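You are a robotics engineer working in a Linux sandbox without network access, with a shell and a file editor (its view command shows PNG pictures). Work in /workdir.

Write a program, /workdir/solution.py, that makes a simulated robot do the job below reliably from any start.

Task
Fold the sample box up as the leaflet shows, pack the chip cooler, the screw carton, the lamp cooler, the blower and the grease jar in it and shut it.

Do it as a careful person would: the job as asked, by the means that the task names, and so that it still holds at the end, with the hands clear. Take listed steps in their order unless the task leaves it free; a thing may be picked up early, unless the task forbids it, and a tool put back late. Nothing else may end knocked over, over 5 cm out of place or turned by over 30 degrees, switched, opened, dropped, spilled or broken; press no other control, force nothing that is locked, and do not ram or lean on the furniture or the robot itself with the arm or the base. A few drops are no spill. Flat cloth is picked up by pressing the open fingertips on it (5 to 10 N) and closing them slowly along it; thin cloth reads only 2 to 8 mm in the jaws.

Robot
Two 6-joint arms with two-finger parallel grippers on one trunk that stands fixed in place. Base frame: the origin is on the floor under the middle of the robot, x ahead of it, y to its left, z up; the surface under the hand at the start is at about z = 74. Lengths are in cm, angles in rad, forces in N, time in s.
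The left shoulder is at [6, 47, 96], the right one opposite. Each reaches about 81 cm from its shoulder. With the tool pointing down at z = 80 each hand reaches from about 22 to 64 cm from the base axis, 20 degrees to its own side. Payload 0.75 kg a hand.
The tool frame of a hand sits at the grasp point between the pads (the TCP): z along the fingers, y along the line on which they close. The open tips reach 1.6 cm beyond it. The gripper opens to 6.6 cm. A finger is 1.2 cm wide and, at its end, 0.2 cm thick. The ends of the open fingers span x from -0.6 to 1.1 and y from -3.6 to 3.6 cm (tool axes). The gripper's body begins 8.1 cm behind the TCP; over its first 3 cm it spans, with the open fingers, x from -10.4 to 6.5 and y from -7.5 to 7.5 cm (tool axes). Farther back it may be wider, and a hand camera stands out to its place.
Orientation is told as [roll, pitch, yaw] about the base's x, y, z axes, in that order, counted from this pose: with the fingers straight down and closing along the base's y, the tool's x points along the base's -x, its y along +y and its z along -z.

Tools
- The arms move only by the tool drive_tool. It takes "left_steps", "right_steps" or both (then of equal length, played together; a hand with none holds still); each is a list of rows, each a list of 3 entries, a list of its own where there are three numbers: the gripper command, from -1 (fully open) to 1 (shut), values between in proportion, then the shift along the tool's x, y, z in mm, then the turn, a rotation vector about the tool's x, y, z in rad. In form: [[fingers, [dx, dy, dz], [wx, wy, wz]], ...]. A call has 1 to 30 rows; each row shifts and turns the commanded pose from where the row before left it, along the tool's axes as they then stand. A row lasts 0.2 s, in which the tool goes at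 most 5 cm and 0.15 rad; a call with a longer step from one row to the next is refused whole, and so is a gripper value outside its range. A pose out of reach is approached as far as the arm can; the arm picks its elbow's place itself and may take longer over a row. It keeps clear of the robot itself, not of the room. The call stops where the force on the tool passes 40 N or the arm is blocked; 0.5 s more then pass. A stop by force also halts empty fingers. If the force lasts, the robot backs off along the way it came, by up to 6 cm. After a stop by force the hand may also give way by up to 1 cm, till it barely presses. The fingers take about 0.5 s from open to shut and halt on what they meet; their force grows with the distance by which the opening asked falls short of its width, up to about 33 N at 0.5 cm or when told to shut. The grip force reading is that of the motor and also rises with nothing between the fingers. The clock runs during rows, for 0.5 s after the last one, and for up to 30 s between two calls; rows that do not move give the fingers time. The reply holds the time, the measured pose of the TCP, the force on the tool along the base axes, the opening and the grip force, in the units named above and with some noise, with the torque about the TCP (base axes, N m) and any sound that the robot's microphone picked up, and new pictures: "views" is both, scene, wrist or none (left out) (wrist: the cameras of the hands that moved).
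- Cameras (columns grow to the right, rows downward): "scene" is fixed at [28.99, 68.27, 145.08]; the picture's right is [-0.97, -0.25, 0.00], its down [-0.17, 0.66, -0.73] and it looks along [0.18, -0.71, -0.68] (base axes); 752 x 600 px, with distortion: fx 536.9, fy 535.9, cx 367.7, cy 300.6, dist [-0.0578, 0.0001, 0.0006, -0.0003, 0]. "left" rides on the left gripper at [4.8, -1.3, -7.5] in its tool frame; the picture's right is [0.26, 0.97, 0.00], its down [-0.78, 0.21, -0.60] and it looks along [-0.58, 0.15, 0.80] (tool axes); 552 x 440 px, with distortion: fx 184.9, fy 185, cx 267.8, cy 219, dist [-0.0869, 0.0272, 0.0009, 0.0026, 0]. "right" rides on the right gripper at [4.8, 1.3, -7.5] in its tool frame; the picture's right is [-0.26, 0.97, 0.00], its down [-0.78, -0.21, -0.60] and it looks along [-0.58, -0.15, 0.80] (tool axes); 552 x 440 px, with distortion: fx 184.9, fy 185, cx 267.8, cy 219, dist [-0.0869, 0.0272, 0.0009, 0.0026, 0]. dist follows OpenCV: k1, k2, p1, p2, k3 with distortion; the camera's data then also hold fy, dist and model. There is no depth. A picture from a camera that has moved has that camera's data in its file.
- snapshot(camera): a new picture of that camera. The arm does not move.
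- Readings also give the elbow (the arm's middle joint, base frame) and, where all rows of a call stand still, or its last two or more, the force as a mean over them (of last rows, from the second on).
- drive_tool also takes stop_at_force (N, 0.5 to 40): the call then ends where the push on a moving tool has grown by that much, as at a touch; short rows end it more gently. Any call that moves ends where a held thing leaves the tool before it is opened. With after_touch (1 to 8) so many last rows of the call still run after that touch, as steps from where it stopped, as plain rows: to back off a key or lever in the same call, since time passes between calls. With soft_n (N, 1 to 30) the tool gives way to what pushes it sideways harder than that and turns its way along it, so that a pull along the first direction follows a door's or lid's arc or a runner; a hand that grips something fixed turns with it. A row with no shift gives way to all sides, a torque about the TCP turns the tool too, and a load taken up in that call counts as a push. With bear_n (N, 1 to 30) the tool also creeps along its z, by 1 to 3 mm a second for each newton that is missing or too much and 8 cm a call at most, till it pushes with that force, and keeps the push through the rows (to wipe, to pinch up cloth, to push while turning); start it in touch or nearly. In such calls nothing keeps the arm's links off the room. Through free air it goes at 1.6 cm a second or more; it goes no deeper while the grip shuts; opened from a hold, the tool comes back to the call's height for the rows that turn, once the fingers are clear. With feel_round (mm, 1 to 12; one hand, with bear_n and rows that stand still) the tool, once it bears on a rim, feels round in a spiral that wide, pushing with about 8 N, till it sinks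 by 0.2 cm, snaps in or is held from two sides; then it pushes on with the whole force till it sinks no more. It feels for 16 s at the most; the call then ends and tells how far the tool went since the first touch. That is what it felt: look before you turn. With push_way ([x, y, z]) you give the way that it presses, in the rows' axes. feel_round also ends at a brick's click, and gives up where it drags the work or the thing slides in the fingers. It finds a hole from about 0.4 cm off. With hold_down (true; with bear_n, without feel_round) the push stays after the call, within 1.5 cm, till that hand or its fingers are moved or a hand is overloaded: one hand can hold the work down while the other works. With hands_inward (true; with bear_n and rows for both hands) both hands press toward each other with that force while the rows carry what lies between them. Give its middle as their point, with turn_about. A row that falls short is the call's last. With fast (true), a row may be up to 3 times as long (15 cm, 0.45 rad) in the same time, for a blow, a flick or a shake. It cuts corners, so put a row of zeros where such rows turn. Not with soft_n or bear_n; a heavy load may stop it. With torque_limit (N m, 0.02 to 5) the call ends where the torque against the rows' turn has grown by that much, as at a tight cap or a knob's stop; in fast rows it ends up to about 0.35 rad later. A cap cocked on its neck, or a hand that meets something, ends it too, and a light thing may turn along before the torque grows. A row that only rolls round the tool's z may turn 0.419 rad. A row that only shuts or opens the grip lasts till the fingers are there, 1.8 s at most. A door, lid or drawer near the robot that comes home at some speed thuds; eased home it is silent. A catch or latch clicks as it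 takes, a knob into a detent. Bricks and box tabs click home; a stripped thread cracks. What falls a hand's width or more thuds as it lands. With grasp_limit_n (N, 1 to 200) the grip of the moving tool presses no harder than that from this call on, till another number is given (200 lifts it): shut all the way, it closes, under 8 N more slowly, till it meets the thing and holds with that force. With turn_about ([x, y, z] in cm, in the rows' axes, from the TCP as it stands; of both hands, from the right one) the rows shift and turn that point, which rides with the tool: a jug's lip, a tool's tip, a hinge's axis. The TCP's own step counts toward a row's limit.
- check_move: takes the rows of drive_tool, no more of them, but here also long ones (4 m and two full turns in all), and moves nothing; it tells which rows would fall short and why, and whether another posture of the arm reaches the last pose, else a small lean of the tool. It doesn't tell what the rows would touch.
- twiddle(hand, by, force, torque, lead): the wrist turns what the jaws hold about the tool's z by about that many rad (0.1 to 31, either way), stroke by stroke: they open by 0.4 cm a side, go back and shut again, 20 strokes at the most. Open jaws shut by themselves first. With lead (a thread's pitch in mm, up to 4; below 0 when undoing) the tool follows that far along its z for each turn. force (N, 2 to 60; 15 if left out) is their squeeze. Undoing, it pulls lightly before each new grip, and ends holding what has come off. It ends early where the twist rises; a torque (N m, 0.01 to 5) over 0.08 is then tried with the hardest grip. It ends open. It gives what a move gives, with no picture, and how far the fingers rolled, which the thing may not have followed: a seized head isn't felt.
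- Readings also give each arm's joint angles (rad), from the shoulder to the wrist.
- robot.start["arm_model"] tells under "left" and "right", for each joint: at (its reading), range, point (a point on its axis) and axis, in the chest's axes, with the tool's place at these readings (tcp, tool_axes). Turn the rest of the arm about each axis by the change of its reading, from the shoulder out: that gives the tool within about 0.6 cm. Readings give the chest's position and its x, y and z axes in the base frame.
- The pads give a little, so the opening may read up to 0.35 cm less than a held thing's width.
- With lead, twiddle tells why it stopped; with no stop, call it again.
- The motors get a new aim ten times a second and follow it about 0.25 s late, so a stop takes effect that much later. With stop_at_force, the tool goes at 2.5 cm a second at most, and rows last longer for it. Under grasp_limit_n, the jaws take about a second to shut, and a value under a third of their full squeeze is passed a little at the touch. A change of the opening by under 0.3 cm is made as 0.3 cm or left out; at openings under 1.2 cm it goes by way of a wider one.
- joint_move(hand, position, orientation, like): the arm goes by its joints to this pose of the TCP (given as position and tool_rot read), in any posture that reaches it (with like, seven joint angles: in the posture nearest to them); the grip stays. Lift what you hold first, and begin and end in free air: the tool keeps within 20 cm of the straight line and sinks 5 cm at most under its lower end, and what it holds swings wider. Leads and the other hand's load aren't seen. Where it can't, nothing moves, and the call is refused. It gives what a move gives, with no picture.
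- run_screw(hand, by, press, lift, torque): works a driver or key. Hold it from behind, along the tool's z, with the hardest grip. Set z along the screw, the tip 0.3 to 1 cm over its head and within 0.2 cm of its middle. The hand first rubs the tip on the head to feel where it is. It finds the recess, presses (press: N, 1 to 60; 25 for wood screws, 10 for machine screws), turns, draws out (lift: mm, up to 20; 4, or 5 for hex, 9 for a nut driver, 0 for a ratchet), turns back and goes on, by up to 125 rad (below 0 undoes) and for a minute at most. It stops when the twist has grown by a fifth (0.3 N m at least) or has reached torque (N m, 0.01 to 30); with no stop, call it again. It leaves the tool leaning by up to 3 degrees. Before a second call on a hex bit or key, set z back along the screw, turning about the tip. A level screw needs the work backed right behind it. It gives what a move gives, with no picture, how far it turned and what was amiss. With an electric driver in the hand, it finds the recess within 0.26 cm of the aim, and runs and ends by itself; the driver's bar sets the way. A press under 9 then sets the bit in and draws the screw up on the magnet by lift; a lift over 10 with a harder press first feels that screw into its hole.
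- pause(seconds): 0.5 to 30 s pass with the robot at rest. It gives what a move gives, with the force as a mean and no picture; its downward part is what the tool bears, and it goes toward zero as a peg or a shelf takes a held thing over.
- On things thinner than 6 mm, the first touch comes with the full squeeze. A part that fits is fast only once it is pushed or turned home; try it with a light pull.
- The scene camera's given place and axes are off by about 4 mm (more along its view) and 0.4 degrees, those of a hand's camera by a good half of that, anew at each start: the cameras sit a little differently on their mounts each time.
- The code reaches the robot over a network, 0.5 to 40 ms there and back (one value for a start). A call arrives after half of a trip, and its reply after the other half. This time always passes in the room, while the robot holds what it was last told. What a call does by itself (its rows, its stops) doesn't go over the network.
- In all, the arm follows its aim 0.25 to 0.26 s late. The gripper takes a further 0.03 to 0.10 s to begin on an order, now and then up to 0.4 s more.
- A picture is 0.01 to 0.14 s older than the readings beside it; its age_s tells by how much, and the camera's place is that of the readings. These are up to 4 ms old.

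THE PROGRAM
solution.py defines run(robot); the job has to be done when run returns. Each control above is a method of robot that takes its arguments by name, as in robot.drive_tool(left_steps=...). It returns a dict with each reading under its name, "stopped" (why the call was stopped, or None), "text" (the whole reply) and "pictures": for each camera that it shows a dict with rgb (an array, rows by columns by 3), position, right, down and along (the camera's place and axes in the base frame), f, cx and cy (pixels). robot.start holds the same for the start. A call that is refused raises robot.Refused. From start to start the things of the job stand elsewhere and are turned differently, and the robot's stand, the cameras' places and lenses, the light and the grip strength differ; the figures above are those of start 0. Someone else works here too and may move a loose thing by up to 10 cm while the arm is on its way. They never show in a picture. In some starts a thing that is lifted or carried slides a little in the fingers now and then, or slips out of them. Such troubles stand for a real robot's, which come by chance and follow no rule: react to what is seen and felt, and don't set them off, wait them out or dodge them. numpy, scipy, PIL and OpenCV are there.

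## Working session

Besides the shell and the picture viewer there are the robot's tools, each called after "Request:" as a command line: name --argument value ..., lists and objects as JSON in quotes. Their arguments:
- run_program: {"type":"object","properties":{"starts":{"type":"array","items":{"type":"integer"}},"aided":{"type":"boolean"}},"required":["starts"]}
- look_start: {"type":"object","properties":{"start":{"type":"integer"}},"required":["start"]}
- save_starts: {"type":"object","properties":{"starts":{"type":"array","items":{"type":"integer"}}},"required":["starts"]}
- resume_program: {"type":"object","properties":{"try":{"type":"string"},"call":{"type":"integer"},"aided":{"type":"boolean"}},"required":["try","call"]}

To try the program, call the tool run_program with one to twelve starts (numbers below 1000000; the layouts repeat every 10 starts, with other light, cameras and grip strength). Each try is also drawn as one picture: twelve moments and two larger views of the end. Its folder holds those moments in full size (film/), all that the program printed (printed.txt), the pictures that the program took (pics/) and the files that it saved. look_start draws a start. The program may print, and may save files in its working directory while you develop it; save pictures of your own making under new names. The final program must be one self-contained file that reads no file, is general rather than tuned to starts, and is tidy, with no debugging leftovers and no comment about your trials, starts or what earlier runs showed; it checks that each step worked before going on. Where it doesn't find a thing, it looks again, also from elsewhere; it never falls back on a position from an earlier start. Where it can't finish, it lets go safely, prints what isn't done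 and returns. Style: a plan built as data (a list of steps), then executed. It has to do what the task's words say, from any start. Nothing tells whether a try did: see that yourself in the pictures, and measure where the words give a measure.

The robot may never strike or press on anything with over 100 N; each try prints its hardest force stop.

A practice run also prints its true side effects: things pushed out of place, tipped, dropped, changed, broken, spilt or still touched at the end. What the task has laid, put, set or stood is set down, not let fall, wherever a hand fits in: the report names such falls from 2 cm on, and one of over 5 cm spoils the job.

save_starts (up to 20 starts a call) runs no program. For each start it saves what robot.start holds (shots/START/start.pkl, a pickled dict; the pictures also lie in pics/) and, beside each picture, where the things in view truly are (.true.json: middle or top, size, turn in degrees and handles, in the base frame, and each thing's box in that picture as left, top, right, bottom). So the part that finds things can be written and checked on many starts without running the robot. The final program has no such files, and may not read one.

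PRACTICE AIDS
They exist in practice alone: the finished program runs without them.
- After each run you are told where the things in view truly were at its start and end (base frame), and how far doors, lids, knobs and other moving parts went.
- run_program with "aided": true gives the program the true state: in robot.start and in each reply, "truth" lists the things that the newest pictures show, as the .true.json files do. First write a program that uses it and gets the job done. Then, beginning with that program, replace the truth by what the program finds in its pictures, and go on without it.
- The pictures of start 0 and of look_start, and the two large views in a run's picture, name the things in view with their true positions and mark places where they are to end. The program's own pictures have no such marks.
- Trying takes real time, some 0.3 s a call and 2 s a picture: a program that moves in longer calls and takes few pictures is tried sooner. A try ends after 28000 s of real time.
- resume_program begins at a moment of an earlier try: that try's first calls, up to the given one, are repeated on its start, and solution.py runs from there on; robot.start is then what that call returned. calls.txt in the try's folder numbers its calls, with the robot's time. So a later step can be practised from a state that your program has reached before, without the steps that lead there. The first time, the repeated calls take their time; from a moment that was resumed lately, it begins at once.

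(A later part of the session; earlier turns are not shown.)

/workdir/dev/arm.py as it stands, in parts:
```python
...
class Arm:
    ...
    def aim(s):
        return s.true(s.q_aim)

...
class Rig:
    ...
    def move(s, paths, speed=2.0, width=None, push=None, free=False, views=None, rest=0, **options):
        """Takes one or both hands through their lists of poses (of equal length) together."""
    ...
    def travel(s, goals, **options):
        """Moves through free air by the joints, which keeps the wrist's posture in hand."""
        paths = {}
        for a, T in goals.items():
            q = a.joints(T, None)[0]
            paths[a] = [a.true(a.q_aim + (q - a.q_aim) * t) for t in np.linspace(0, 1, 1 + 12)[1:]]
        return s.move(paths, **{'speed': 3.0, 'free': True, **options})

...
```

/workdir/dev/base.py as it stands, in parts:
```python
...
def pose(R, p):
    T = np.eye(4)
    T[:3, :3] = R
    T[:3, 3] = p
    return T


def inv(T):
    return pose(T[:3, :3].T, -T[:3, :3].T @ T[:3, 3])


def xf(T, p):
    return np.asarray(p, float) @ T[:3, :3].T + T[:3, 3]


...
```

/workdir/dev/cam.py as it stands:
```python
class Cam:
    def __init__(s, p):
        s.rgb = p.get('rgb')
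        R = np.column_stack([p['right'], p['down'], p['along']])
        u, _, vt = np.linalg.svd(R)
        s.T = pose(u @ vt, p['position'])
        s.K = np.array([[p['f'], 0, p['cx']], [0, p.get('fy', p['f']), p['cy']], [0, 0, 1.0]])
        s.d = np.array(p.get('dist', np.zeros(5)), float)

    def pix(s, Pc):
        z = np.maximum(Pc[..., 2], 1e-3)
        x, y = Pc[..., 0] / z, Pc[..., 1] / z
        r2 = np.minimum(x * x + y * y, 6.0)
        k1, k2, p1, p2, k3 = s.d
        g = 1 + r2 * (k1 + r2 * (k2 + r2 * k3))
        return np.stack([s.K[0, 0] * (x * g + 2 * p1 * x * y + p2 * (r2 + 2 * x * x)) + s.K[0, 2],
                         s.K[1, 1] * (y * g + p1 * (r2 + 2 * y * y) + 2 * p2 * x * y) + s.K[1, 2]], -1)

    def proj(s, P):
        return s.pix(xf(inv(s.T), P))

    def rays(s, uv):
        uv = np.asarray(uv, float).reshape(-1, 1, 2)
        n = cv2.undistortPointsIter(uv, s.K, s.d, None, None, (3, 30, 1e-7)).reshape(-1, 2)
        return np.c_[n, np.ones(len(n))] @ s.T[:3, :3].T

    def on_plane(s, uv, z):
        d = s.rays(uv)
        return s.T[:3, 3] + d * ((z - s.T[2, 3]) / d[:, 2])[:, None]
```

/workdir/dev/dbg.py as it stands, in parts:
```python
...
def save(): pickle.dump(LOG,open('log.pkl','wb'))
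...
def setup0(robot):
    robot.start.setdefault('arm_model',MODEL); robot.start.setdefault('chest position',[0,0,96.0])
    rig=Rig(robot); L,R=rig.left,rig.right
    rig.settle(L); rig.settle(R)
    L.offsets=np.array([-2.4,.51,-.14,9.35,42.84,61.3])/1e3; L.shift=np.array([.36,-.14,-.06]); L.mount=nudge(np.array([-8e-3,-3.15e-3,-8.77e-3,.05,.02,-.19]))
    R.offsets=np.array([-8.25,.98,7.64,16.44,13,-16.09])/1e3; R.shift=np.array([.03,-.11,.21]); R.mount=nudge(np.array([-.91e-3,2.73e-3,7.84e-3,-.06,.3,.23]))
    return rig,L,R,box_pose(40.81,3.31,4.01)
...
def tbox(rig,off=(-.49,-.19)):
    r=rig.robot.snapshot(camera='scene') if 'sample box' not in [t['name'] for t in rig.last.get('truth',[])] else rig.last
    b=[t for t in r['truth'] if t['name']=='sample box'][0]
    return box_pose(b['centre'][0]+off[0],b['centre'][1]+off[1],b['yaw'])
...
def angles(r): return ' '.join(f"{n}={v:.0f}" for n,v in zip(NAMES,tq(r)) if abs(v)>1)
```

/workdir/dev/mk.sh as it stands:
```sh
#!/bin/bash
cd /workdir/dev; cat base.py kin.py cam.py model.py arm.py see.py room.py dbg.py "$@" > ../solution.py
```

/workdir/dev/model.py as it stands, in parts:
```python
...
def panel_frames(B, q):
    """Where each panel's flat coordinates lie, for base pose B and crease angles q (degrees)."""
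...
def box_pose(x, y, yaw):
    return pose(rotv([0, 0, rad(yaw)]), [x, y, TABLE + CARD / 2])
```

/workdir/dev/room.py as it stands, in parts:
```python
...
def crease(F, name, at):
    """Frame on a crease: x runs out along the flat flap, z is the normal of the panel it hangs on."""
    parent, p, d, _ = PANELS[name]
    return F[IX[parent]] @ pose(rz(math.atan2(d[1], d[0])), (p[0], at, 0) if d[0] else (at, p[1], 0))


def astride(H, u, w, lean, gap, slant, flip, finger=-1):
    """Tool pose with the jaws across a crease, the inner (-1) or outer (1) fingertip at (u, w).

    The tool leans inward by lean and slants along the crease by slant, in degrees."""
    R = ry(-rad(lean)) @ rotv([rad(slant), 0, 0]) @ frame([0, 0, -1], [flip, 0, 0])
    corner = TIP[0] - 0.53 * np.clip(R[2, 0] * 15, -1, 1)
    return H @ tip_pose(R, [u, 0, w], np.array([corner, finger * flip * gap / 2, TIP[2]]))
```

Request:
resume_program --try "020_start0" --call 34 --aided true

```text
start 0: the program ran to its end; ended at 145 s after 53 calls; force stops 1, the hardest at 40 N; side effects: none; picture: runs/021_start0/film.png
truly, at the start (base frame, cm): sample box middle [41.3, 3.5, 74.1], turned 4.0 degrees; chip cooler middle [34.8, -24.4, 75.2], turned -83.0 degrees; sample box inside top [41.3, 3.7, 74.3], turned 4.0 degrees; screw carton middle [39.9, -33.1, 75.1], turned -101.0 degrees; lamp cooler middle [47.6, -24.3, 75.2], turned -84.0 degrees; blower middle [55.8, -20.5, 75.0], turned -103.0 degrees; grease jar middle [53.2, -37.1, 75.4], turned -64.0 degrees; sample box left side middle [28.6, 2.6, 74.1], turned to 0.0 degrees (shut 90.0, open 0.0); sample box front wall middle [42.1, -7.7, 74.1], turned to -0.0 degrees (shut 90.0, open 0.0); sample box left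 front ear middle [29.4, -8.6, 74.1], turned to -0.0 degrees (shut 90.0, open 0.0); sample box back wall middle [40.6, 14.7, 74.1], turned to -0.0 degrees (shut 90.0, open 0.0); sample box left back ear middle [27.9, 13.8, 74.1], turned to 0.0 degrees (shut 90.0, open 0.0); sample box wall top middle [42.3, -10.6, 74.1], turned to -0.0 degrees (shut 90.0, open 0.0); sample box inner wall middle [42.5, -13.4, 74.1], turned to -0.0 degrees (shut 90.0, open 0.0); sample box right side middle [54.0, 4.4, 74.1], turned to 0.0 degrees (shut 90.0, open 0.0); sample box right front ear middle [54.8, -6.9, 74.1], turned to -0.0 degrees (shut 90.0, open 0.0)
truly, at the end (base frame, cm): sample box middle [42.5, 2.4, 74.2], turned 1.0 degrees; chip cooler middle [34.8, -24.4, 75.2], turned -83.0 degrees; sample box inside top [42.5, 2.5, 74.3], turned 1.0 degrees; screw carton middle [39.9, -33.1, 75.1], turned -101.0 degrees; lamp cooler middle [47.6, -24.3, 75.2], turned -84.0 degrees; blower middle [55.8, -20.5, 75.0], turned -103.0 degrees; grease jar middle [53.2, -37.1, 75.4], turned -64.0 degrees; sample box lid flap middle [41.9, 33.3, 76.1], turned to 65.5 degrees (shut 90.0, open 0.0); sample box lid middle [42.1, 24.3, 74.1], turned to -0.0 degrees (shut 90.0, open 0.0); sample box left lid wing middle [30.4, 24.4, 74.2], turned to 0.2 degrees (shut 90.0, open 0.0); sample box right lid wing middle [53.8, 24.8, 74.2], turned to 0.1 degrees (shut 90.0, open 0.0); sample box back wall middle [42.3, 13.6, 74.1], turned to 0.0 degrees (shut 90.0, open 0.0); sample box left back ear middle [29.6, 13.3, 74.2], turned to 0.0 degrees (shut 90.0, open 0.0); sample box right back ear middle [55.0, 13.8, 74.2], turned to 0.0 degrees (shut 90.0, open 0.0); sample box left side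 middle [29.8, 2.1, 74.2], turned to 1.2 degrees (shut 90.0, open 0.0); sample box right side middle [55.2, 2.6, 74.2], turned to 0.1 degrees (shut 90.0, open 0.0)
truly, parts that move: sample box left side turns from 90 (shut) to 0 (open) degrees: 0 at the start, 0 to 1.2 on the way, 1.2 at the end; sample box front wall turns from 90 (shut) to 0 (open) degrees: -0 at the start, -0 to -0 on the way, -0 at the end; sample box left front ear turns from 90 (shut) to 0 (open) degrees: -0 at the start, -0 to -0 on the way, -0 at the end; sample box back wall turns from 90 (shut) to 0 (open) degrees: -0 at the start, -0.1 to 0.8 on the way, 0 at the end; sample box left back ear turns from 90 (shut) to 0 (open) degrees: 0 at the start, 0 to 0 on the way, 0 at the end; sample box wall top turns from 90 (shut) to 0 (open) degrees: -0 at the start, -0 to -0 on the way, -0 at the end; sample box inner wall turns from 90 (shut) to 0 (open) degrees: -0 at the start, -0 to -0 on the way, -0 at the end; sample box right side turns from 90 (shut) to 0 (open) degrees: 0 at the start, 0 to 0.1 on the way, 0.1 at the end
touch  [-1.45  0.11] [ 5.15 -0.16] gap6.6 g0.0 F[ 1. -1.  6.] tuck=28 
w      [-1.39  0.07] [ 3.64 -0.14] gap5.04 g4.2 F[-3.  1. 15.] tuck=28 
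phi10  [-1.35  0.1 ] [2.59 0.75] gap4.0 g5.2 F[-6.  5. 16.] tuck=59 
phi20  [-1.29  0.13] [1.4  1.02] gap2.84 g0.0 F[-5.  9. 18.] tuck=84 
phi30  [-1.08  0.2 ] [-0.34  0.59] gap0.84 g4.3 F[-2. 10. 18.] tuck=118 
phi40  [-0.47  0.2 ] [-0.28  0.35] gap0.24 g11.4 F[ 7. -8.  4.] tuck=128 stopped in row 3 (left hand): the force on the tool passed its limit at 40 N (the readings are from after the stop); the commanded pose is now the measured one
rest   [-1.82  1.62] [4.78 1.48] gap6.6 g0.0 F[11. -4. -6.] tuck=68 
shut   [-1.18  0.12] [0.66 0.1 ] gap1.84 g1.1 F[-8.  4.  5.] tuck=63 
bent   [-1.18  0.12] [0.66 0.1 ] gap1.84 g1.1 F[-8.  4.  5.] tuck=63 
rest   [-0.5   1.62] [6.05 1.45] gap6.56 g0.0 F[10. -4. -8.] tuck=66 
shut   [-1.18  0.11] [0.9  0.09] gap2.08 g1.1 F[-6.  3.  8.] tuck=74 
bent   [-0.37  0.12] [-0.13  0.12] gap0.24 g17.3 F[-5.  2. 12.] tuck=89 
rest   [-0.55  1.68] [6.05 1.52] gap6.6 g0.0 F[ 9. -3. -8.] tuck=66 
shut   [-1.04  0.1 ] [0.8  0.08] gap1.84 g1.2 F[-5.  4.  7.] tuck=68 
bent   [-0.56  0.12] [-0.33  0.19] gap0.24 g17.2 F[-10.   9.  11.] tuck=106 
rest   [-0.59  1.73] [6.01 1.6 ] gap6.6 g0.1 F[11. -4. -7.] tuck=66 
shut   [-0.96  0.09] [0.64 0.07] gap1.6 g0.8 F[-8.  4. 11.] tuck=73 
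bent   [-0.76  0.13] [-0.22  0.54] gap0.68 g17.2 F[-8. 14. 20.] tuck=114 
rest   [-0.52  1.63] [6.08 1.47] gap6.6 g0.1 F[10. -5. -6.] tuck=66 
shut   [-1.11  0.09] [0.41 0.07] gap1.52 g1.6 F[-8.  2.  8.] tuck=76 
bent   [-0.85  0.13] [-0.63  0.3 ] gap0.28 g13.3 F[-3.  8. 20.] tuck=121 
rest   [-0.54  1.64] [6.06 1.51] gap6.6 g0.1 F[11. -5. -7.] near=1 tuck=66
```

```bash
cd /workdir/dev; tail -1 ../runs/021_start0/calls.txt; cat > e14.py <<'EOF'
def run(robot):
    rig,L,R,B=setup0(robot); a=L; a.width=a.gap
    def rp(t):
        T=inv(H)@a.now; i,o=[xf(T,[.38,s*flip*a.gap/2,1.6])[::2] for s in(-1,1)]
        print(f"{t:6s} {np.round(i,2)} {np.round(o,2)} gap{a.gap} g{rig.last[a.hand+'_grip_force']} F{np.round(a.force)}",angles(rig.last),rig.last['stopped'] or '')
    name,at,Lf,flip='tuck',0,4.3,1
    rig.move({a:pose(a.aim[:3,:3],a.aim[:3,3]+[0,0,5])},grasp_limit_n=200)
    F=panel_frames(box_pose(42.01,2.21,1),np.zeros(15))
    H=crease(F,name,at); G=lambda u,w,phi,gap:astride(H,u,w,phi,gap,0,flip)
    u=-4.3
    rig.move({a:[G(u,6,0,6.6),G(u,1.,0,6.6)]},free=True); rig.move({a:G(u,.14,0,6.6)},speed=.4,views='wrist'); rp('touch')
    rig.move({a:G(u,.1,0,6.6)},push={a:[0,0,-14]})
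    for phi,g in ((15,6.6),(28,5.8),(35,4.6),(38,3.4),(38,2.4),(36,1.6),(30,1.2)):
        rig.move({a:G(u,0.1,phi,g)},width=[a.width,g],speed=.8,rest=2,views='both' if g<1.5 else None); rp(f'phi{phi}')
    rig.move({a:G(u,0.3,phi,g)},push={a:[0,0,0]})
    rig.move({a:G(u,0.5,phi,6.6)},width=6.6); rig.move({a:[G(u,1.,0,6.6),G(u,8.,0,6.6)]},rest=5,views='both'); rp('rest')
    for name,at,Lf,S in (('far_wing',23,4.32,16),):
        F=panel_frames(tbox(rig),np.zeros(15)); H=crease(F,name,at); u=-1.8; w=6.1
        rig.travel({a:G(u,8,-2.5,6.6)},width=6.6)
        rig.move({a:G(u,1.,-2.5,6.6)},free=True); rig.move({a:G(u,.14,-2.5,6.6)},speed=.4,views='wrist'); rp('touch')
        rig.move({a:G(u,.1,-2.5,6.6)},push={a:[0,0,-20]})
        rig.move({a:G(u,.1,-2.5,w)},width=0,grasp_limit_n=S,rest=3); rp('w')
        for phi in (2,6,10,14,18,22,26,30):
            rig.move({a:G(u,0.1,phi,a.gap)},speed=.4); rp(f'phi{phi}')
            if a.gap<4.5: break
        rig.move({a:G(u,0.3,phi,a.gap)},push={a:[0,0,0]})
        rig.move({a:G(u,0.5,phi,6.6)},width=6.6); rig.move({a:[G(u,1.,0,6.6),G(u,8.,0,6.6)]},rest=5,views='both'); rp('rest')
    save()
EOF
./mk.sh e14.py
```

```text
87 144.7 s drive_tool
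```

```bash
cd /workdir; ls; ls dev; wc -l dev/*.py; cat dev/e14.py
```

```text
dev
pics
runs
shots
solution.py
start0
an10.py
an11.py
an12.py
an2.py
an3.py
an4.py
an5.py
an6.py
an7.py
an8.py
an9.py
arm.py
base.py
c1.py
cam.py
dbg.py
e1.py
e10.py
e11.py
e12.py
e13.py
e14.py
e2.py
e3.py
e4.py
e5.py
e6.py
e7.py
e8.py
e9.py
kin.py
mk.sh
model.py
mont.py
rect.py
refine.py
room.py
see.py
top.py
   34 dev/an10.py
   24 dev/an11.py
   17 dev/an12.py
   10 dev/an2.py
   27 dev/an3.py
    3 dev/an4.py
   15 dev/an5.py
   15 dev/an6.py
   12 dev/an7.py
   37 dev/an8.py
   11 dev/an9.py
  171 dev/arm.py
   67 dev/base.py
   31 dev/c1.py
   29 dev/cam.py
   42 dev/dbg.py
   39 dev/e1.py
   22 dev/e10.py
   22 dev/e11.py
   22 dev/e12.py
   26 dev/e13.py
   28 dev/e14.py
   43 dev/e2.py
   26 dev/e3.py
   29 dev/e4.py
   22 dev/e5.py
   20 dev/e6.py
   20 dev/e7.py
   24 dev/e8.py
   22 dev/e9.py
   63 dev/kin.py
   96 dev/model.py
   13 dev/mont.py
   25 dev/rect.py
   55 dev/refine.py
   78 dev/room.py
  150 dev/see.py
   20 dev/top.py
 1410 total
def run(robot):
    rig,L,R,B=setup0(robot); a=L; a.width=a.gap
    def rp(t):
        T=inv(H)@a.now; i,o=[xf(T,[.38,s*flip*a.gap/2,1.6])[::2] for s in(-1,1)]
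        print(f"{t:6s} {np.round(i,2)} {np.round(o,2)} gap{a.gap} g{rig.last[a.hand+'_grip_force']} F{np.round(a.force)}",angles(rig.last),rig.last['stopped'] or '')
    name,at,Lf,flip='tuck',0,4.3,1
    rig.move({a:pose(a.aim[:3,:3],a.aim[:3,3]+[0,0,5])},grasp_limit_n=200)
    F=panel_frames(box_pose(42.01,2.21,1),np.zeros(15))
    H=crease(F,name,at); G=lambda u,w,phi,gap:astride(H,u,w,phi,gap,0,flip)
    u=-4.3
    rig.move({a:[G(u,6,0,6.6),G(u,1.,0,6.6)]},free=True); rig.move({a:G(u,.14,0,6.6)},speed=.4,views='wrist'); rp('touch')
    rig.move({a:G(u,.1,0,6.6)},push={a:[0,0,-14]})
    for phi,g in ((15,6.6),(28,5.8),(35,4.6),(38,3.4),(38,2.4),(36,1.6),(30,1.2)):
        rig.move({a:G(u,0.1,phi,g)},width=[a.width,g],speed=.8,rest=2,views='both' if g<1.5 else None); rp(f'phi{phi}')
    rig.move({a:G(u,0.3,phi,g)},push={a:[0,0,0]})
    rig.move({a:G(u,0.5,phi,6.6)},width=6.6); rig.move({a:[G(u,1.,0,6.6),G(u,8.,0,6.6)]},rest=5,views='both'); rp('rest')
    for name,at,Lf,S in (('far_wing',23,4.32,16),):
        F=panel_frames(tbox(rig),np.zeros(15)); H=crease(F,name,at); u=-1.8; w=6.1
        rig.travel({a:G(u,8,-2.5,6.6)},width=6.6)
        rig.move({a:G(u,1.,-2.5,6.6)},free=True); rig.move({a:G(u,.14,-2.5,6.6)},speed=.4,views='wrist'); rp('touch')
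        rig.move({a:G(u,.1,-2.5,6.6)},push={a:[0,0,-20]})
        rig.move({a:G(u,.1,-2.5,w)},width=0,grasp_limit_n=S,rest=3); rp('w')
        for phi in (2,6,10,14,18,22,26,30):
            rig.move({a:G(u,0.1,phi,a.gap)},speed=.4); rp(f'phi{phi}')
            if a.gap<4.5: break
        rig.move({a:G(u,0.3,phi,a.gap)},push={a:[0,0,0]})
        rig.move({a:G(u,0.5,phi,6.6)},width=6.6); rig.move({a:[G(u,1.,0,6.6),G(u,8.,0,6.6)]},rest=5,views='both'); rp('rest')
    save()
```

```bash
cd /workdir/dev; cat base.py kin.py cam.py model.py arm.py
```

```text
import math
import numpy as np
import cv2
from scipy.ndimage import map_coordinates
from scipy.optimize import least_squares
from scipy.spatial.transform import Rotation as Rot

R0 = np.diag([-1.0, 1.0, -1.0])
HANDS = ('left', 'right')
rad = math.radians


def unit(v):
    v = np.asarray(v, float)
    return v / np.linalg.norm(v)


def rotv(v):
    return Rot.from_rotvec(np.asarray(v, float)).as_matrix()


def logr(R):
    return Rot.from_matrix(R).as_rotvec()


def pose(R, p):
    T = np.eye(4)
    T[:3, :3] = R
    T[:3, 3] = p
    return T


def inv(T):
    return pose(T[:3, :3].T, -T[:3, :3].T @ T[:3, 3])


def xf(T, p):
    return np.asarray(p, float) @ T[:3, :3].T + T[:3, 3]


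def frame(z, y):
    z = unit(z)
    y = np.asarray(y, float)
    y = unit(y - z * (y @ z))
    return np.column_stack([np.cross(y, z), y, z])


def read_pose(r, h):
    return pose(Rot.from_euler('xyz', r[h + '_tool_rot']).as_matrix() @ R0, r[h + '_position'])


def blend(A, B, t):
    return pose(A[:3, :3] @ rotv(t * logr(A[:3, :3].T @ B[:3, :3])), A[:3, 3] * (1 - t) + B[:3, 3] * t)


def row(g, A, B):
    D = inv(A) @ B
    return [float(g), [float(v) for v in D[:3, 3] * 10], [float(v) for v in logr(D[:3, :3])]]


def nudge(x):
    """A small pose from six numbers: rotation vector, then shift."""
    return pose(rotv(x[:3]), x[3:])


def unnudge(T):
    return np.r_[logr(T[:3, :3]), T[:3, 3]]
def rz(a):
    c, s = math.cos(a), math.sin(a)
    return np.array([[c, -s, 0], [s, c, 0], [0, 0, 1.0]])


def ry(a):
    c, s = math.cos(a), math.sin(a)
    return np.array([[c, 0, s], [0, 1.0, 0], [-s, 0, c]])


def wrap(a):
    return (a + math.pi) % (2 * math.pi) - math.pi


class Chain:
    """Kinematics of one arm: waist, shoulder, elbow, forearm roll, wrist pitch, wrist roll."""
    CRANK = 0.196

    def __init__(s, start, hand):
        m = start['arm_model'][hand]
        P = np.array(m['point'])
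        s.S = P[1] + [0, 0, round(start['chest position'][2], 1)]
        s.L = [np.linalg.norm(P[3] - P[1]), np.linalg.norm(P[5] - P[3]), np.linalg.norm(np.array(m['tcp']) - P[5])]
        k = math.copysign(1, m['axis'][0][2])
        s.sign = np.array([k, 1, 1, k, 1, k])
        s.range = np.sort(np.delete(np.array(m['range']), 2, 0) * s.sign[:, None], 1)

    def read(s, angles):
        return np.delete(np.array(angles), 2) * s.sign

    def links(s, q):
        Z = rz(q[0])
        E = s.S + Z @ ry(q[1] + s.CRANK)[:, 2] * s.L[0]
        F = Z @ ry(q[1] + q[2])
        W = E + F[:, 2] * s.L[1]
        G = F @ rz(q[3])
        R = G @ ry(q[4]) @ rz(q[5])
        return E, W, pose(R, W + R[:, 2] * s.L[2]), np.array([[0, 0, 1], Z[:, 1], Z[:, 1], F[:, 2], G[:, 1], R[:, 2]])

    def fk(s, q):
        return s.links(q)[2]

    def jacobian(s, q):
        E, W, T, A = s.links(q)
        return np.vstack([np.cross(A, T[:3, 3] - np.array([s.S, s.S, E, W, W, W])).T, A.T])

    def ik(s, T, near=None):
        """Joint angles for a tool pose, and by how much (cm) it lies beyond the arm's reach."""
        w = T[:3, 3] - T[:3, 2] * s.L[2] - s.S
        az, r, d = math.atan2(w[1], w[0]), math.hypot(w[0], w[1]), np.linalg.norm(w)
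        over = d - (s.L[0] + s.L[1])
        d = min(d, s.L[0] + s.L[1] - 1e-3)
        a = math.atan2(r, w[2])
        a1 = a - math.acos(np.clip((s.L[0] ** 2 + d * d - s.L[1] ** 2) / (2 * s.L[0] * d), -1, 1))
        a2 = a + math.acos(np.clip((s.L[1] ** 2 + d * d - s.L[0] ** 2) / (2 * s.L[1] * d), -1, 1))
        M = (rz(az) @ ry(a2)).T @ T[:3, :3]
        p, r1, r2 = math.acos(np.clip(M[2, 2], -1, 1)), math.atan2(M[1, 2], M[0, 2]), math.atan2(M[2, 1], -M[2, 0])
        q = np.array([az, a1 - s.CRANK, a2 - a1 + s.CRANK, r1, p, r2])
        if near is not None:
            alt = q * [1, 1, 1, 1, -1, 1] + [0, 0, 0, math.pi, 0, math.pi]
            both = [near + wrap(c - near) for c in (q, alt)]
            q = min(both, key=lambda c: np.abs(c - near).sum())
        return q, over
class Cam:
    def __init__(s, p):
        s.rgb = p.get('rgb')
        R = np.column_stack([p['right'], p['down'], p['along']])
        u, _, vt = np.linalg.svd(R)
        s.T = pose(u @ vt, p['position'])
        s.K = np.array([[p['f'], 0, p['cx']], [0, p.get('fy', p['f']), p['cy']], [0, 0, 1.0]])
        s.d = np.array(p.get('dist', np.zeros(5)), float)

    def pix(s, Pc):
        z = np.maximum(Pc[..., 2], 1e-3)
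        x, y = Pc[..., 0] / z, Pc[..., 1] / z
        r2 = np.minimum(x * x + y * y, 6.0)
        k1, k2, p1, p2, k3 = s.d
        g = 1 + r2 * (k1 + r2 * (k2 + r2 * k3))
        return np.stack([s.K[0, 0] * (x * g + 2 * p1 * x * y + p2 * (r2 + 2 * x * x)) + s.K[0, 2],
                         s.K[1, 1] * (y * g + p1 * (r2 + 2 * y * y) + 2 * p2 * x * y) + s.K[1, 2]], -1)

    def proj(s, P):
        return s.pix(xf(inv(s.T), P))

    def rays(s, uv):
        uv = np.asarray(uv, float).reshape(-1, 1, 2)
        n = cv2.undistortPointsIter(uv, s.K, s.d, None, None, (3, 30, 1e-7)).reshape(-1, 2)
        return np.c_[n, np.ones(len(n))] @ s.T[:3, :3].T

    def on_plane(s, uv, z):
        d = s.rays(uv)
        return s.T[:3, 3] + d * ((z - s.T[2, 3]) / d[:, 2])[:, None]
TABLE = 74.0
CARD = 0.28
HX, HY, WALL = 10.15, 8.65, 5.12


def mirrored(pts):
    return [(-x, y) for x, y in pts]


def whole(pts):
    return pts + mirrored(pts)[::-1]


SIDE = [(HX, -8.33), (15.27, -8.33), (15.27, 8.33), (HX, 8.33)]
EAR = [(10.45, 8.33), (15.08, 8.33), (15.08, 12.4), (14.2, 14.2), (10.45, 14.2)]
FRONT_EAR = [(10.45, -8.33), (15.08, -8.33), (15.08, -12.5), (14.2, -14.35), (10.45, -14.35)]
WING = [(9.65, 14.35), (10.9, 14.7), (12.2, 15.8), (13.97, 19.0), (13.97, 27.7), (9.65, 29.48)]
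# name: (parent, a point on the crease, the way the panel runs from it, outline on the flat blank)
PANELS = {
    'base': (None, None, None, whole([(HX, -HY), (HX, HY)])),
    'near': ('base', (-HX, 0), (-1, 0), mirrored(SIDE)),
    'far': ('base', (HX, 0), (1, 0), SIDE),
    'near_front': ('near', (0, -8.33), (0, -1), mirrored(FRONT_EAR)),
    'far_front': ('far', (0, -8.33), (0, -1), FRONT_EAR),
    'near_back': ('near', (0, 8.33), (0, 1), mirrored(EAR)),
    'far_back': ('far', (0, 8.33), (0, 1), EAR),
    'front': ('base', (0, -HY), (0, -1), whole([(10.22, -13.77), (10.22, -HY)])),
    'rim': ('front', (0, -13.77), (0, -1), whole([(9.9, -14.44), (9.9, -13.77)])),
    'inner': ('rim', (0, -14.44), (0, -1), whole([(9.75, -19.42), (9.75, -14.44)])),
    'back': ('base', (0, HY), (0, 1), whole([(HX, HY), (HX, 13.77)])),
    'lid': ('back', (0, 13.77), (0, 1), whole([(9.65, 13.77), (9.65, 30.05)])),
    'near_wing': ('lid', (-9.65, 0), (-1, 0), mirrored(WING)),
    'far_wing': ('lid', (9.65, 0), (1, 0), WING),
    'tuck': ('lid', (0, 30.05), (0, 1), whole([(9.15, 30.05), (8.0, 34.35)])),
}
NAMES = list(PANELS)
IX = {n: i for i, n in enumerate(NAMES)}
SLOT = [(3.8, -8.2), (7.4, -8.2), (7.4, -7.78), (3.8, -7.78)]


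def outline(name):
    P = np.array(PANELS[name][3], float)
    Q = np.roll(P, -1, 0)
    return P if np.sum(P[:, 0] * Q[:, 1] - P[:, 1] * Q[:, 0]) > 0 else P[::-1]


OUTLINES = [outline(n) for n in NAMES]


def panel_frames(B, q):
    """Where each panel's flat coordinates lie, for base pose B and crease angles q (degrees)."""
    F = [B]
    for i, n in enumerate(NAMES[1:], 1):
        parent, p, d, _ = PANELS[n]
        a = rad(q[i])
        c, s = math.cos(a), math.sin(a)
        u, w = np.array([d[0], d[1], 0.0]), np.array([0, 0, 1.0])
        R = np.eye(3) + (c - 1) * (np.outer(u, u) + np.outer(w, w)) + s * (np.outer(w, u) - np.outer(u, w))
        p = np.array([p[0], p[1], 0.0])
        F.append(F[IX[parent]] @ pose(R, p - R @ p))
    return np.array(F)


def edge_samples(gap=0.6):
    """Points on the cut edges (kind 0) and creases (kind 1): panel, x, y, outward x, y, kind."""
    out = []
    for i, P in enumerate(OUTLINES):
        for a, b in zip(P, np.roll(P, -1, 0)):
            L = np.linalg.norm(b - a)
            t = (b - a) / L
            n = np.array([t[1], -t[0]])
            k = max(1, int(L / gap))
            for f in (np.arange(k) + 0.5) / k:
                p = a + f * (b - a)
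                other = [j for j, Q in enumerate(OUTLINES) if j != i and within(Q, (p + 0.03 * n)[None])[0]]
                if NAMES[i] == 'inner' and n[1] < -0.9 and 3.95 < abs(p[0]) < 7.3:
                    p = p + 0.3 * n
                out.append([i, *p, *n, other[0] if other else -1])
    for sx in (1, -1):
        for x in np.arange(4.05, 7.2, 0.5):
            out += [[0, sx * x, SLOT[0][1], 0, 1, -1], [0, sx * x, SLOT[2][1], 0, -1, -1]]
        out += [[0, sx * SLOT[0][0], -7.97, sx, 0, -1], [0, sx * SLOT[1][0], -7.97, -sx, 0, -1]]
    return np.array(out)


def within(P, pts, margin=0.0):
    E = np.roll(P, -1, 0) - P
    N = np.c_[E[:, 1], -E[:, 0]] / np.linalg.norm(E, axis=1)[:, None]
    return np.all(pts @ N.T - np.sum(N * P, 1) < margin, axis=1)


EDGES = edge_samples()


def box_pose(x, y, yaw):
    return pose(rotv([0, 0, rad(yaw)]), [x, y, TABLE + CARD / 2])
TIP = np.array([0.38, 0.0, 1.6])
OPEN = 6.6


class Arm:
    """One arm: follows paths given for its true pose, allowing for sag, friction and calibration."""
    SAG = np.array([0, 5.1, 2.4, 2.4, 2.8, 0]) * 1e-3
    DRAG = np.array([2.7, 6.8, 2.5, 4.0, 3.5, 3.0]) * 1e-3
    STIFF = np.array([45.0, 250, 220, 10, 37, 10])
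    LOAD_DRAG = np.array([0, 2.7, 2.8, 0, 2.0, 0]) * 1e-3

    def __init__(s, start, hand):
        s.hand, s.chain = hand, Chain(start, hand)
        s.side = 1 if s.chain.S[1] > 0 else -1
        s.offsets, s.shift, s.mount = np.zeros(6), np.zeros(3), np.eye(4)
        s.width, s.push = OPEN, np.zeros(3)
        s.bias = np.zeros((2, 6))
        s.update(start)
        s.cmd, s.q_aim, s.way = s.read.copy(), s.q.copy(), np.zeros(6)

    def update(s, r):
        s.read = read_pose(r, s.hand)
        s.q = s.chain.ik(s.read, s.chain.read(r[s.hand + '_joint angles']))[0]
        s.gap, s.force = r[s.hand + '_grip_width'], np.array(r[s.hand + '_force'])

    def true(s, q):
        T = s.chain.fk(q + s.offsets)
        T[:3, 3] += s.shift
        return T

    def joints(s, T, near):
        q, over = s.chain.ik(pose(T[:3, :3], T[:3, 3] - s.shift), near)
        return q - s.offsets, over

    @property
    def now(s):
        return s.true(s.q)

    @property
    def aim(s):
        return s.true(s.q_aim)

    def weight(s, q):
        E, W, T, A = s.chain.links(q)
        u, f, z = (E - s.chain.S) / s.chain.L[0], (W - E) / s.chain.L[1], T[:3, 2] - 0.4 * T[:3, 0]
        arms = np.array([z, 3.7 * u + 2.1 * f + z, 2.1 * f + z, z, z, z])
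        return np.sum(A * np.cross(arms, [0, 0, -1.0]), 1)

    def lag(s, q, way):
        g = s.weight(q)
        learnt = s.bias[0] * (1 + way) / 2 + s.bias[1] * (1 - way) / 2
        return s.SAG * g - way * (s.DRAG + s.LOAD_DRAG * np.abs(g)) + learnt

    def give(s, q, F):
        """How far the joints give under a force at the fingertips."""
        J = s.chain.jacobian(q)
        return (J[:3].T @ F + J[3:].T @ np.cross(s.chain.fk(q)[:3, :3] @ TIP, F)) / 100 / s.STIFF

    def rows(s, poses, widths, pushes):
        out, at = [], s.q_aim
        for T, w, F in zip(poses, widths, pushes):
            q, _ = s.joints(T, s.q_aim)
            moved = np.abs(q - at) > 0.0015
            s.way = np.where(moved, np.sign(q - at), s.way)
            at = np.where(moved, q, at)
            C = s.chain.fk(q - s.lag(q, s.way) + s.give(q, F))
            out.append((1 - 2 * w / OPEN, C))
            s.q_aim, s.width, s.push = q, w, F
        return out

    def learn(s):
        miss = np.clip(s.q - s.q_aim, -0.012, 0.012)
        s.bias[0] += 0.15 * miss * (s.way > 0) * [1, 1, 1, 0, 1, 0]
        s.bias[1] += 0.15 * miss * (s.way < 0) * [1, 1, 1, 0, 1, 0]


def span(A, B, speed):
    """Rows needed from A to B at this speed (cm a row)."""
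    D = inv(A) @ B
    return max(np.linalg.norm(D[:3, 3]) / speed, np.linalg.norm(logr(D[:3, :3])) / min(0.11, 0.08 * speed))


class Rig:
    def __init__(s, robot):
        s.robot, s.last = robot, robot.start
        s.arms = {h: Arm(robot.start, h) for h in HANDS}
        s.left, s.right = s.arms['left'], s.arms['right']
        s.sounds = []

    def move(s, paths, speed=2.0, width=None, push=None, free=False, views=None, rest=0, **options):
        """Takes one or both hands through their lists of poses (of equal length) together."""
        paths = {a: [a.aim] + list(p if isinstance(p, list) else [p]) for a, p in paths.items()}
        dense = {a: [] for a in paths}
        for k in range(len(next(iter(paths.values()))) - 1):
            n = max(1, math.ceil(max(span(p[k], p[k + 1], speed) for p in paths.values()) - 1e-6))
            for a, p in paths.items():
                dense[a] += [blend(p[k], p[k + 1], (i + 1) / n) for i in range(n)]
        goals = {}
        for a, P in dense.items():
            w = width.get(a, a.width) if isinstance(width, dict) else a.width if width is None else width
            w = np.interp(np.linspace(0, 1, len(P)), np.linspace(0, 1, np.size(w)), np.atleast_1d(w))
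            F = np.linspace(a.push, (push or {}).get(a, a.push), len(P) + 1)[1:]
            goals[a] = a.rows(P + P[-1:] * rest, list(w) + [w[-1]] * rest, list(F) + [F[-1]] * rest)
        steps, ends = {a: [] for a in goals}, {a: [a.cmd] for a in goals}
        for k in range(len(next(iter(goals.values())))):
            D = [inv(ends[a][-1]) @ g[k][1] for a, g in goals.items()]
            n = max(1, math.ceil(max(max(np.linalg.norm(d[:3, 3]) / 4.9, np.linalg.norm(logr(d[:3, :3])) / 0.147) for d in D)))
            for a, g in goals.items():
                A = ends[a][-1]
                for i in range(n):
                    B = blend(A, g[k][1], (i + 1) / n)
                    steps[a].append(row(g[k][0], ends[a][-1], B))
                    ends[a].append(B)
        total = len(next(iter(steps.values())))
        for i in range(0, total, 30):
            call = {a.hand + '_steps': rows[i:i + 30] for a, rows in steps.items()}
            if views and i + 30 >= total:
                call['views'] = views
            r = s.take(s.robot.drive_tool(**call, **options))
            if r['stopped']:
                for a in paths:
                    a.cmd, a.q_aim, a.way = a.read.copy(), a.q.copy(), np.zeros(6)
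                return r
            for a in paths:
                a.cmd = ends[a][min(i + 30, total)]
                short = [v for k, v in r.items() if k.startswith(a.hand + ' hand out of reach')]
                if short:
                    print('SHORT', short)
                    s.settle(a)
                    return r
        if free:
            for a in paths:
                a.learn()
        return r

    def travel(s, goals, **options):
        """Moves through free air by the joints, which keeps the wrist's posture in hand."""
        paths = {}
        for a, T in goals.items():
            q = a.joints(T, None)[0]
            paths[a] = [a.true(a.q_aim + (q - a.q_aim) * t) for t in np.linspace(0, 1, 1 + 12)[1:]]
        return s.move(paths, **{'speed': 3.0, 'free': True, **options})

    def settle(s, a):
        """Pins down the commanded pose, which the readings only trail."""
        e = Rot.from_matrix(a.read[:3, :3] @ R0).as_euler('xyz')
        a.cmd = a.read.copy()
        s.take(s.robot.joint_move(hand=a.hand, position=[float(v) for v in a.cmd[:3, 3]], orientation=[float(v) for v in e]))
        a.q_aim, a.way = a.q.copy(), np.zeros(6)

    def take(s, r):
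        s.last = r
        for a in s.arms.values():
            a.update(r)
        s.sounds += [line for line in r['text'].split('\n') if 'sound' in line]
        return r


def hand_axes(z, y, arm, at):
    """Tool axes with the fingers along z, closing along y or -y, whichever the wrist takes more easily."""
    options = [frame(z, y), frame(z, -np.asarray(y, float))]
    return min(options, key=lambda R: abs(arm.chain.ik(pose(R, at))[0][5]))


def tip_pose(R, p, tip=TIP):
    return pose(R, np.asarray(p, float) - R @ tip)


def lean(az, tilt):
    az, tilt = rad(az), rad(tilt)
    return np.array([math.sin(tilt) * math.cos(az), math.sin(tilt) * math.sin(az), -math.cos(tilt)])
```

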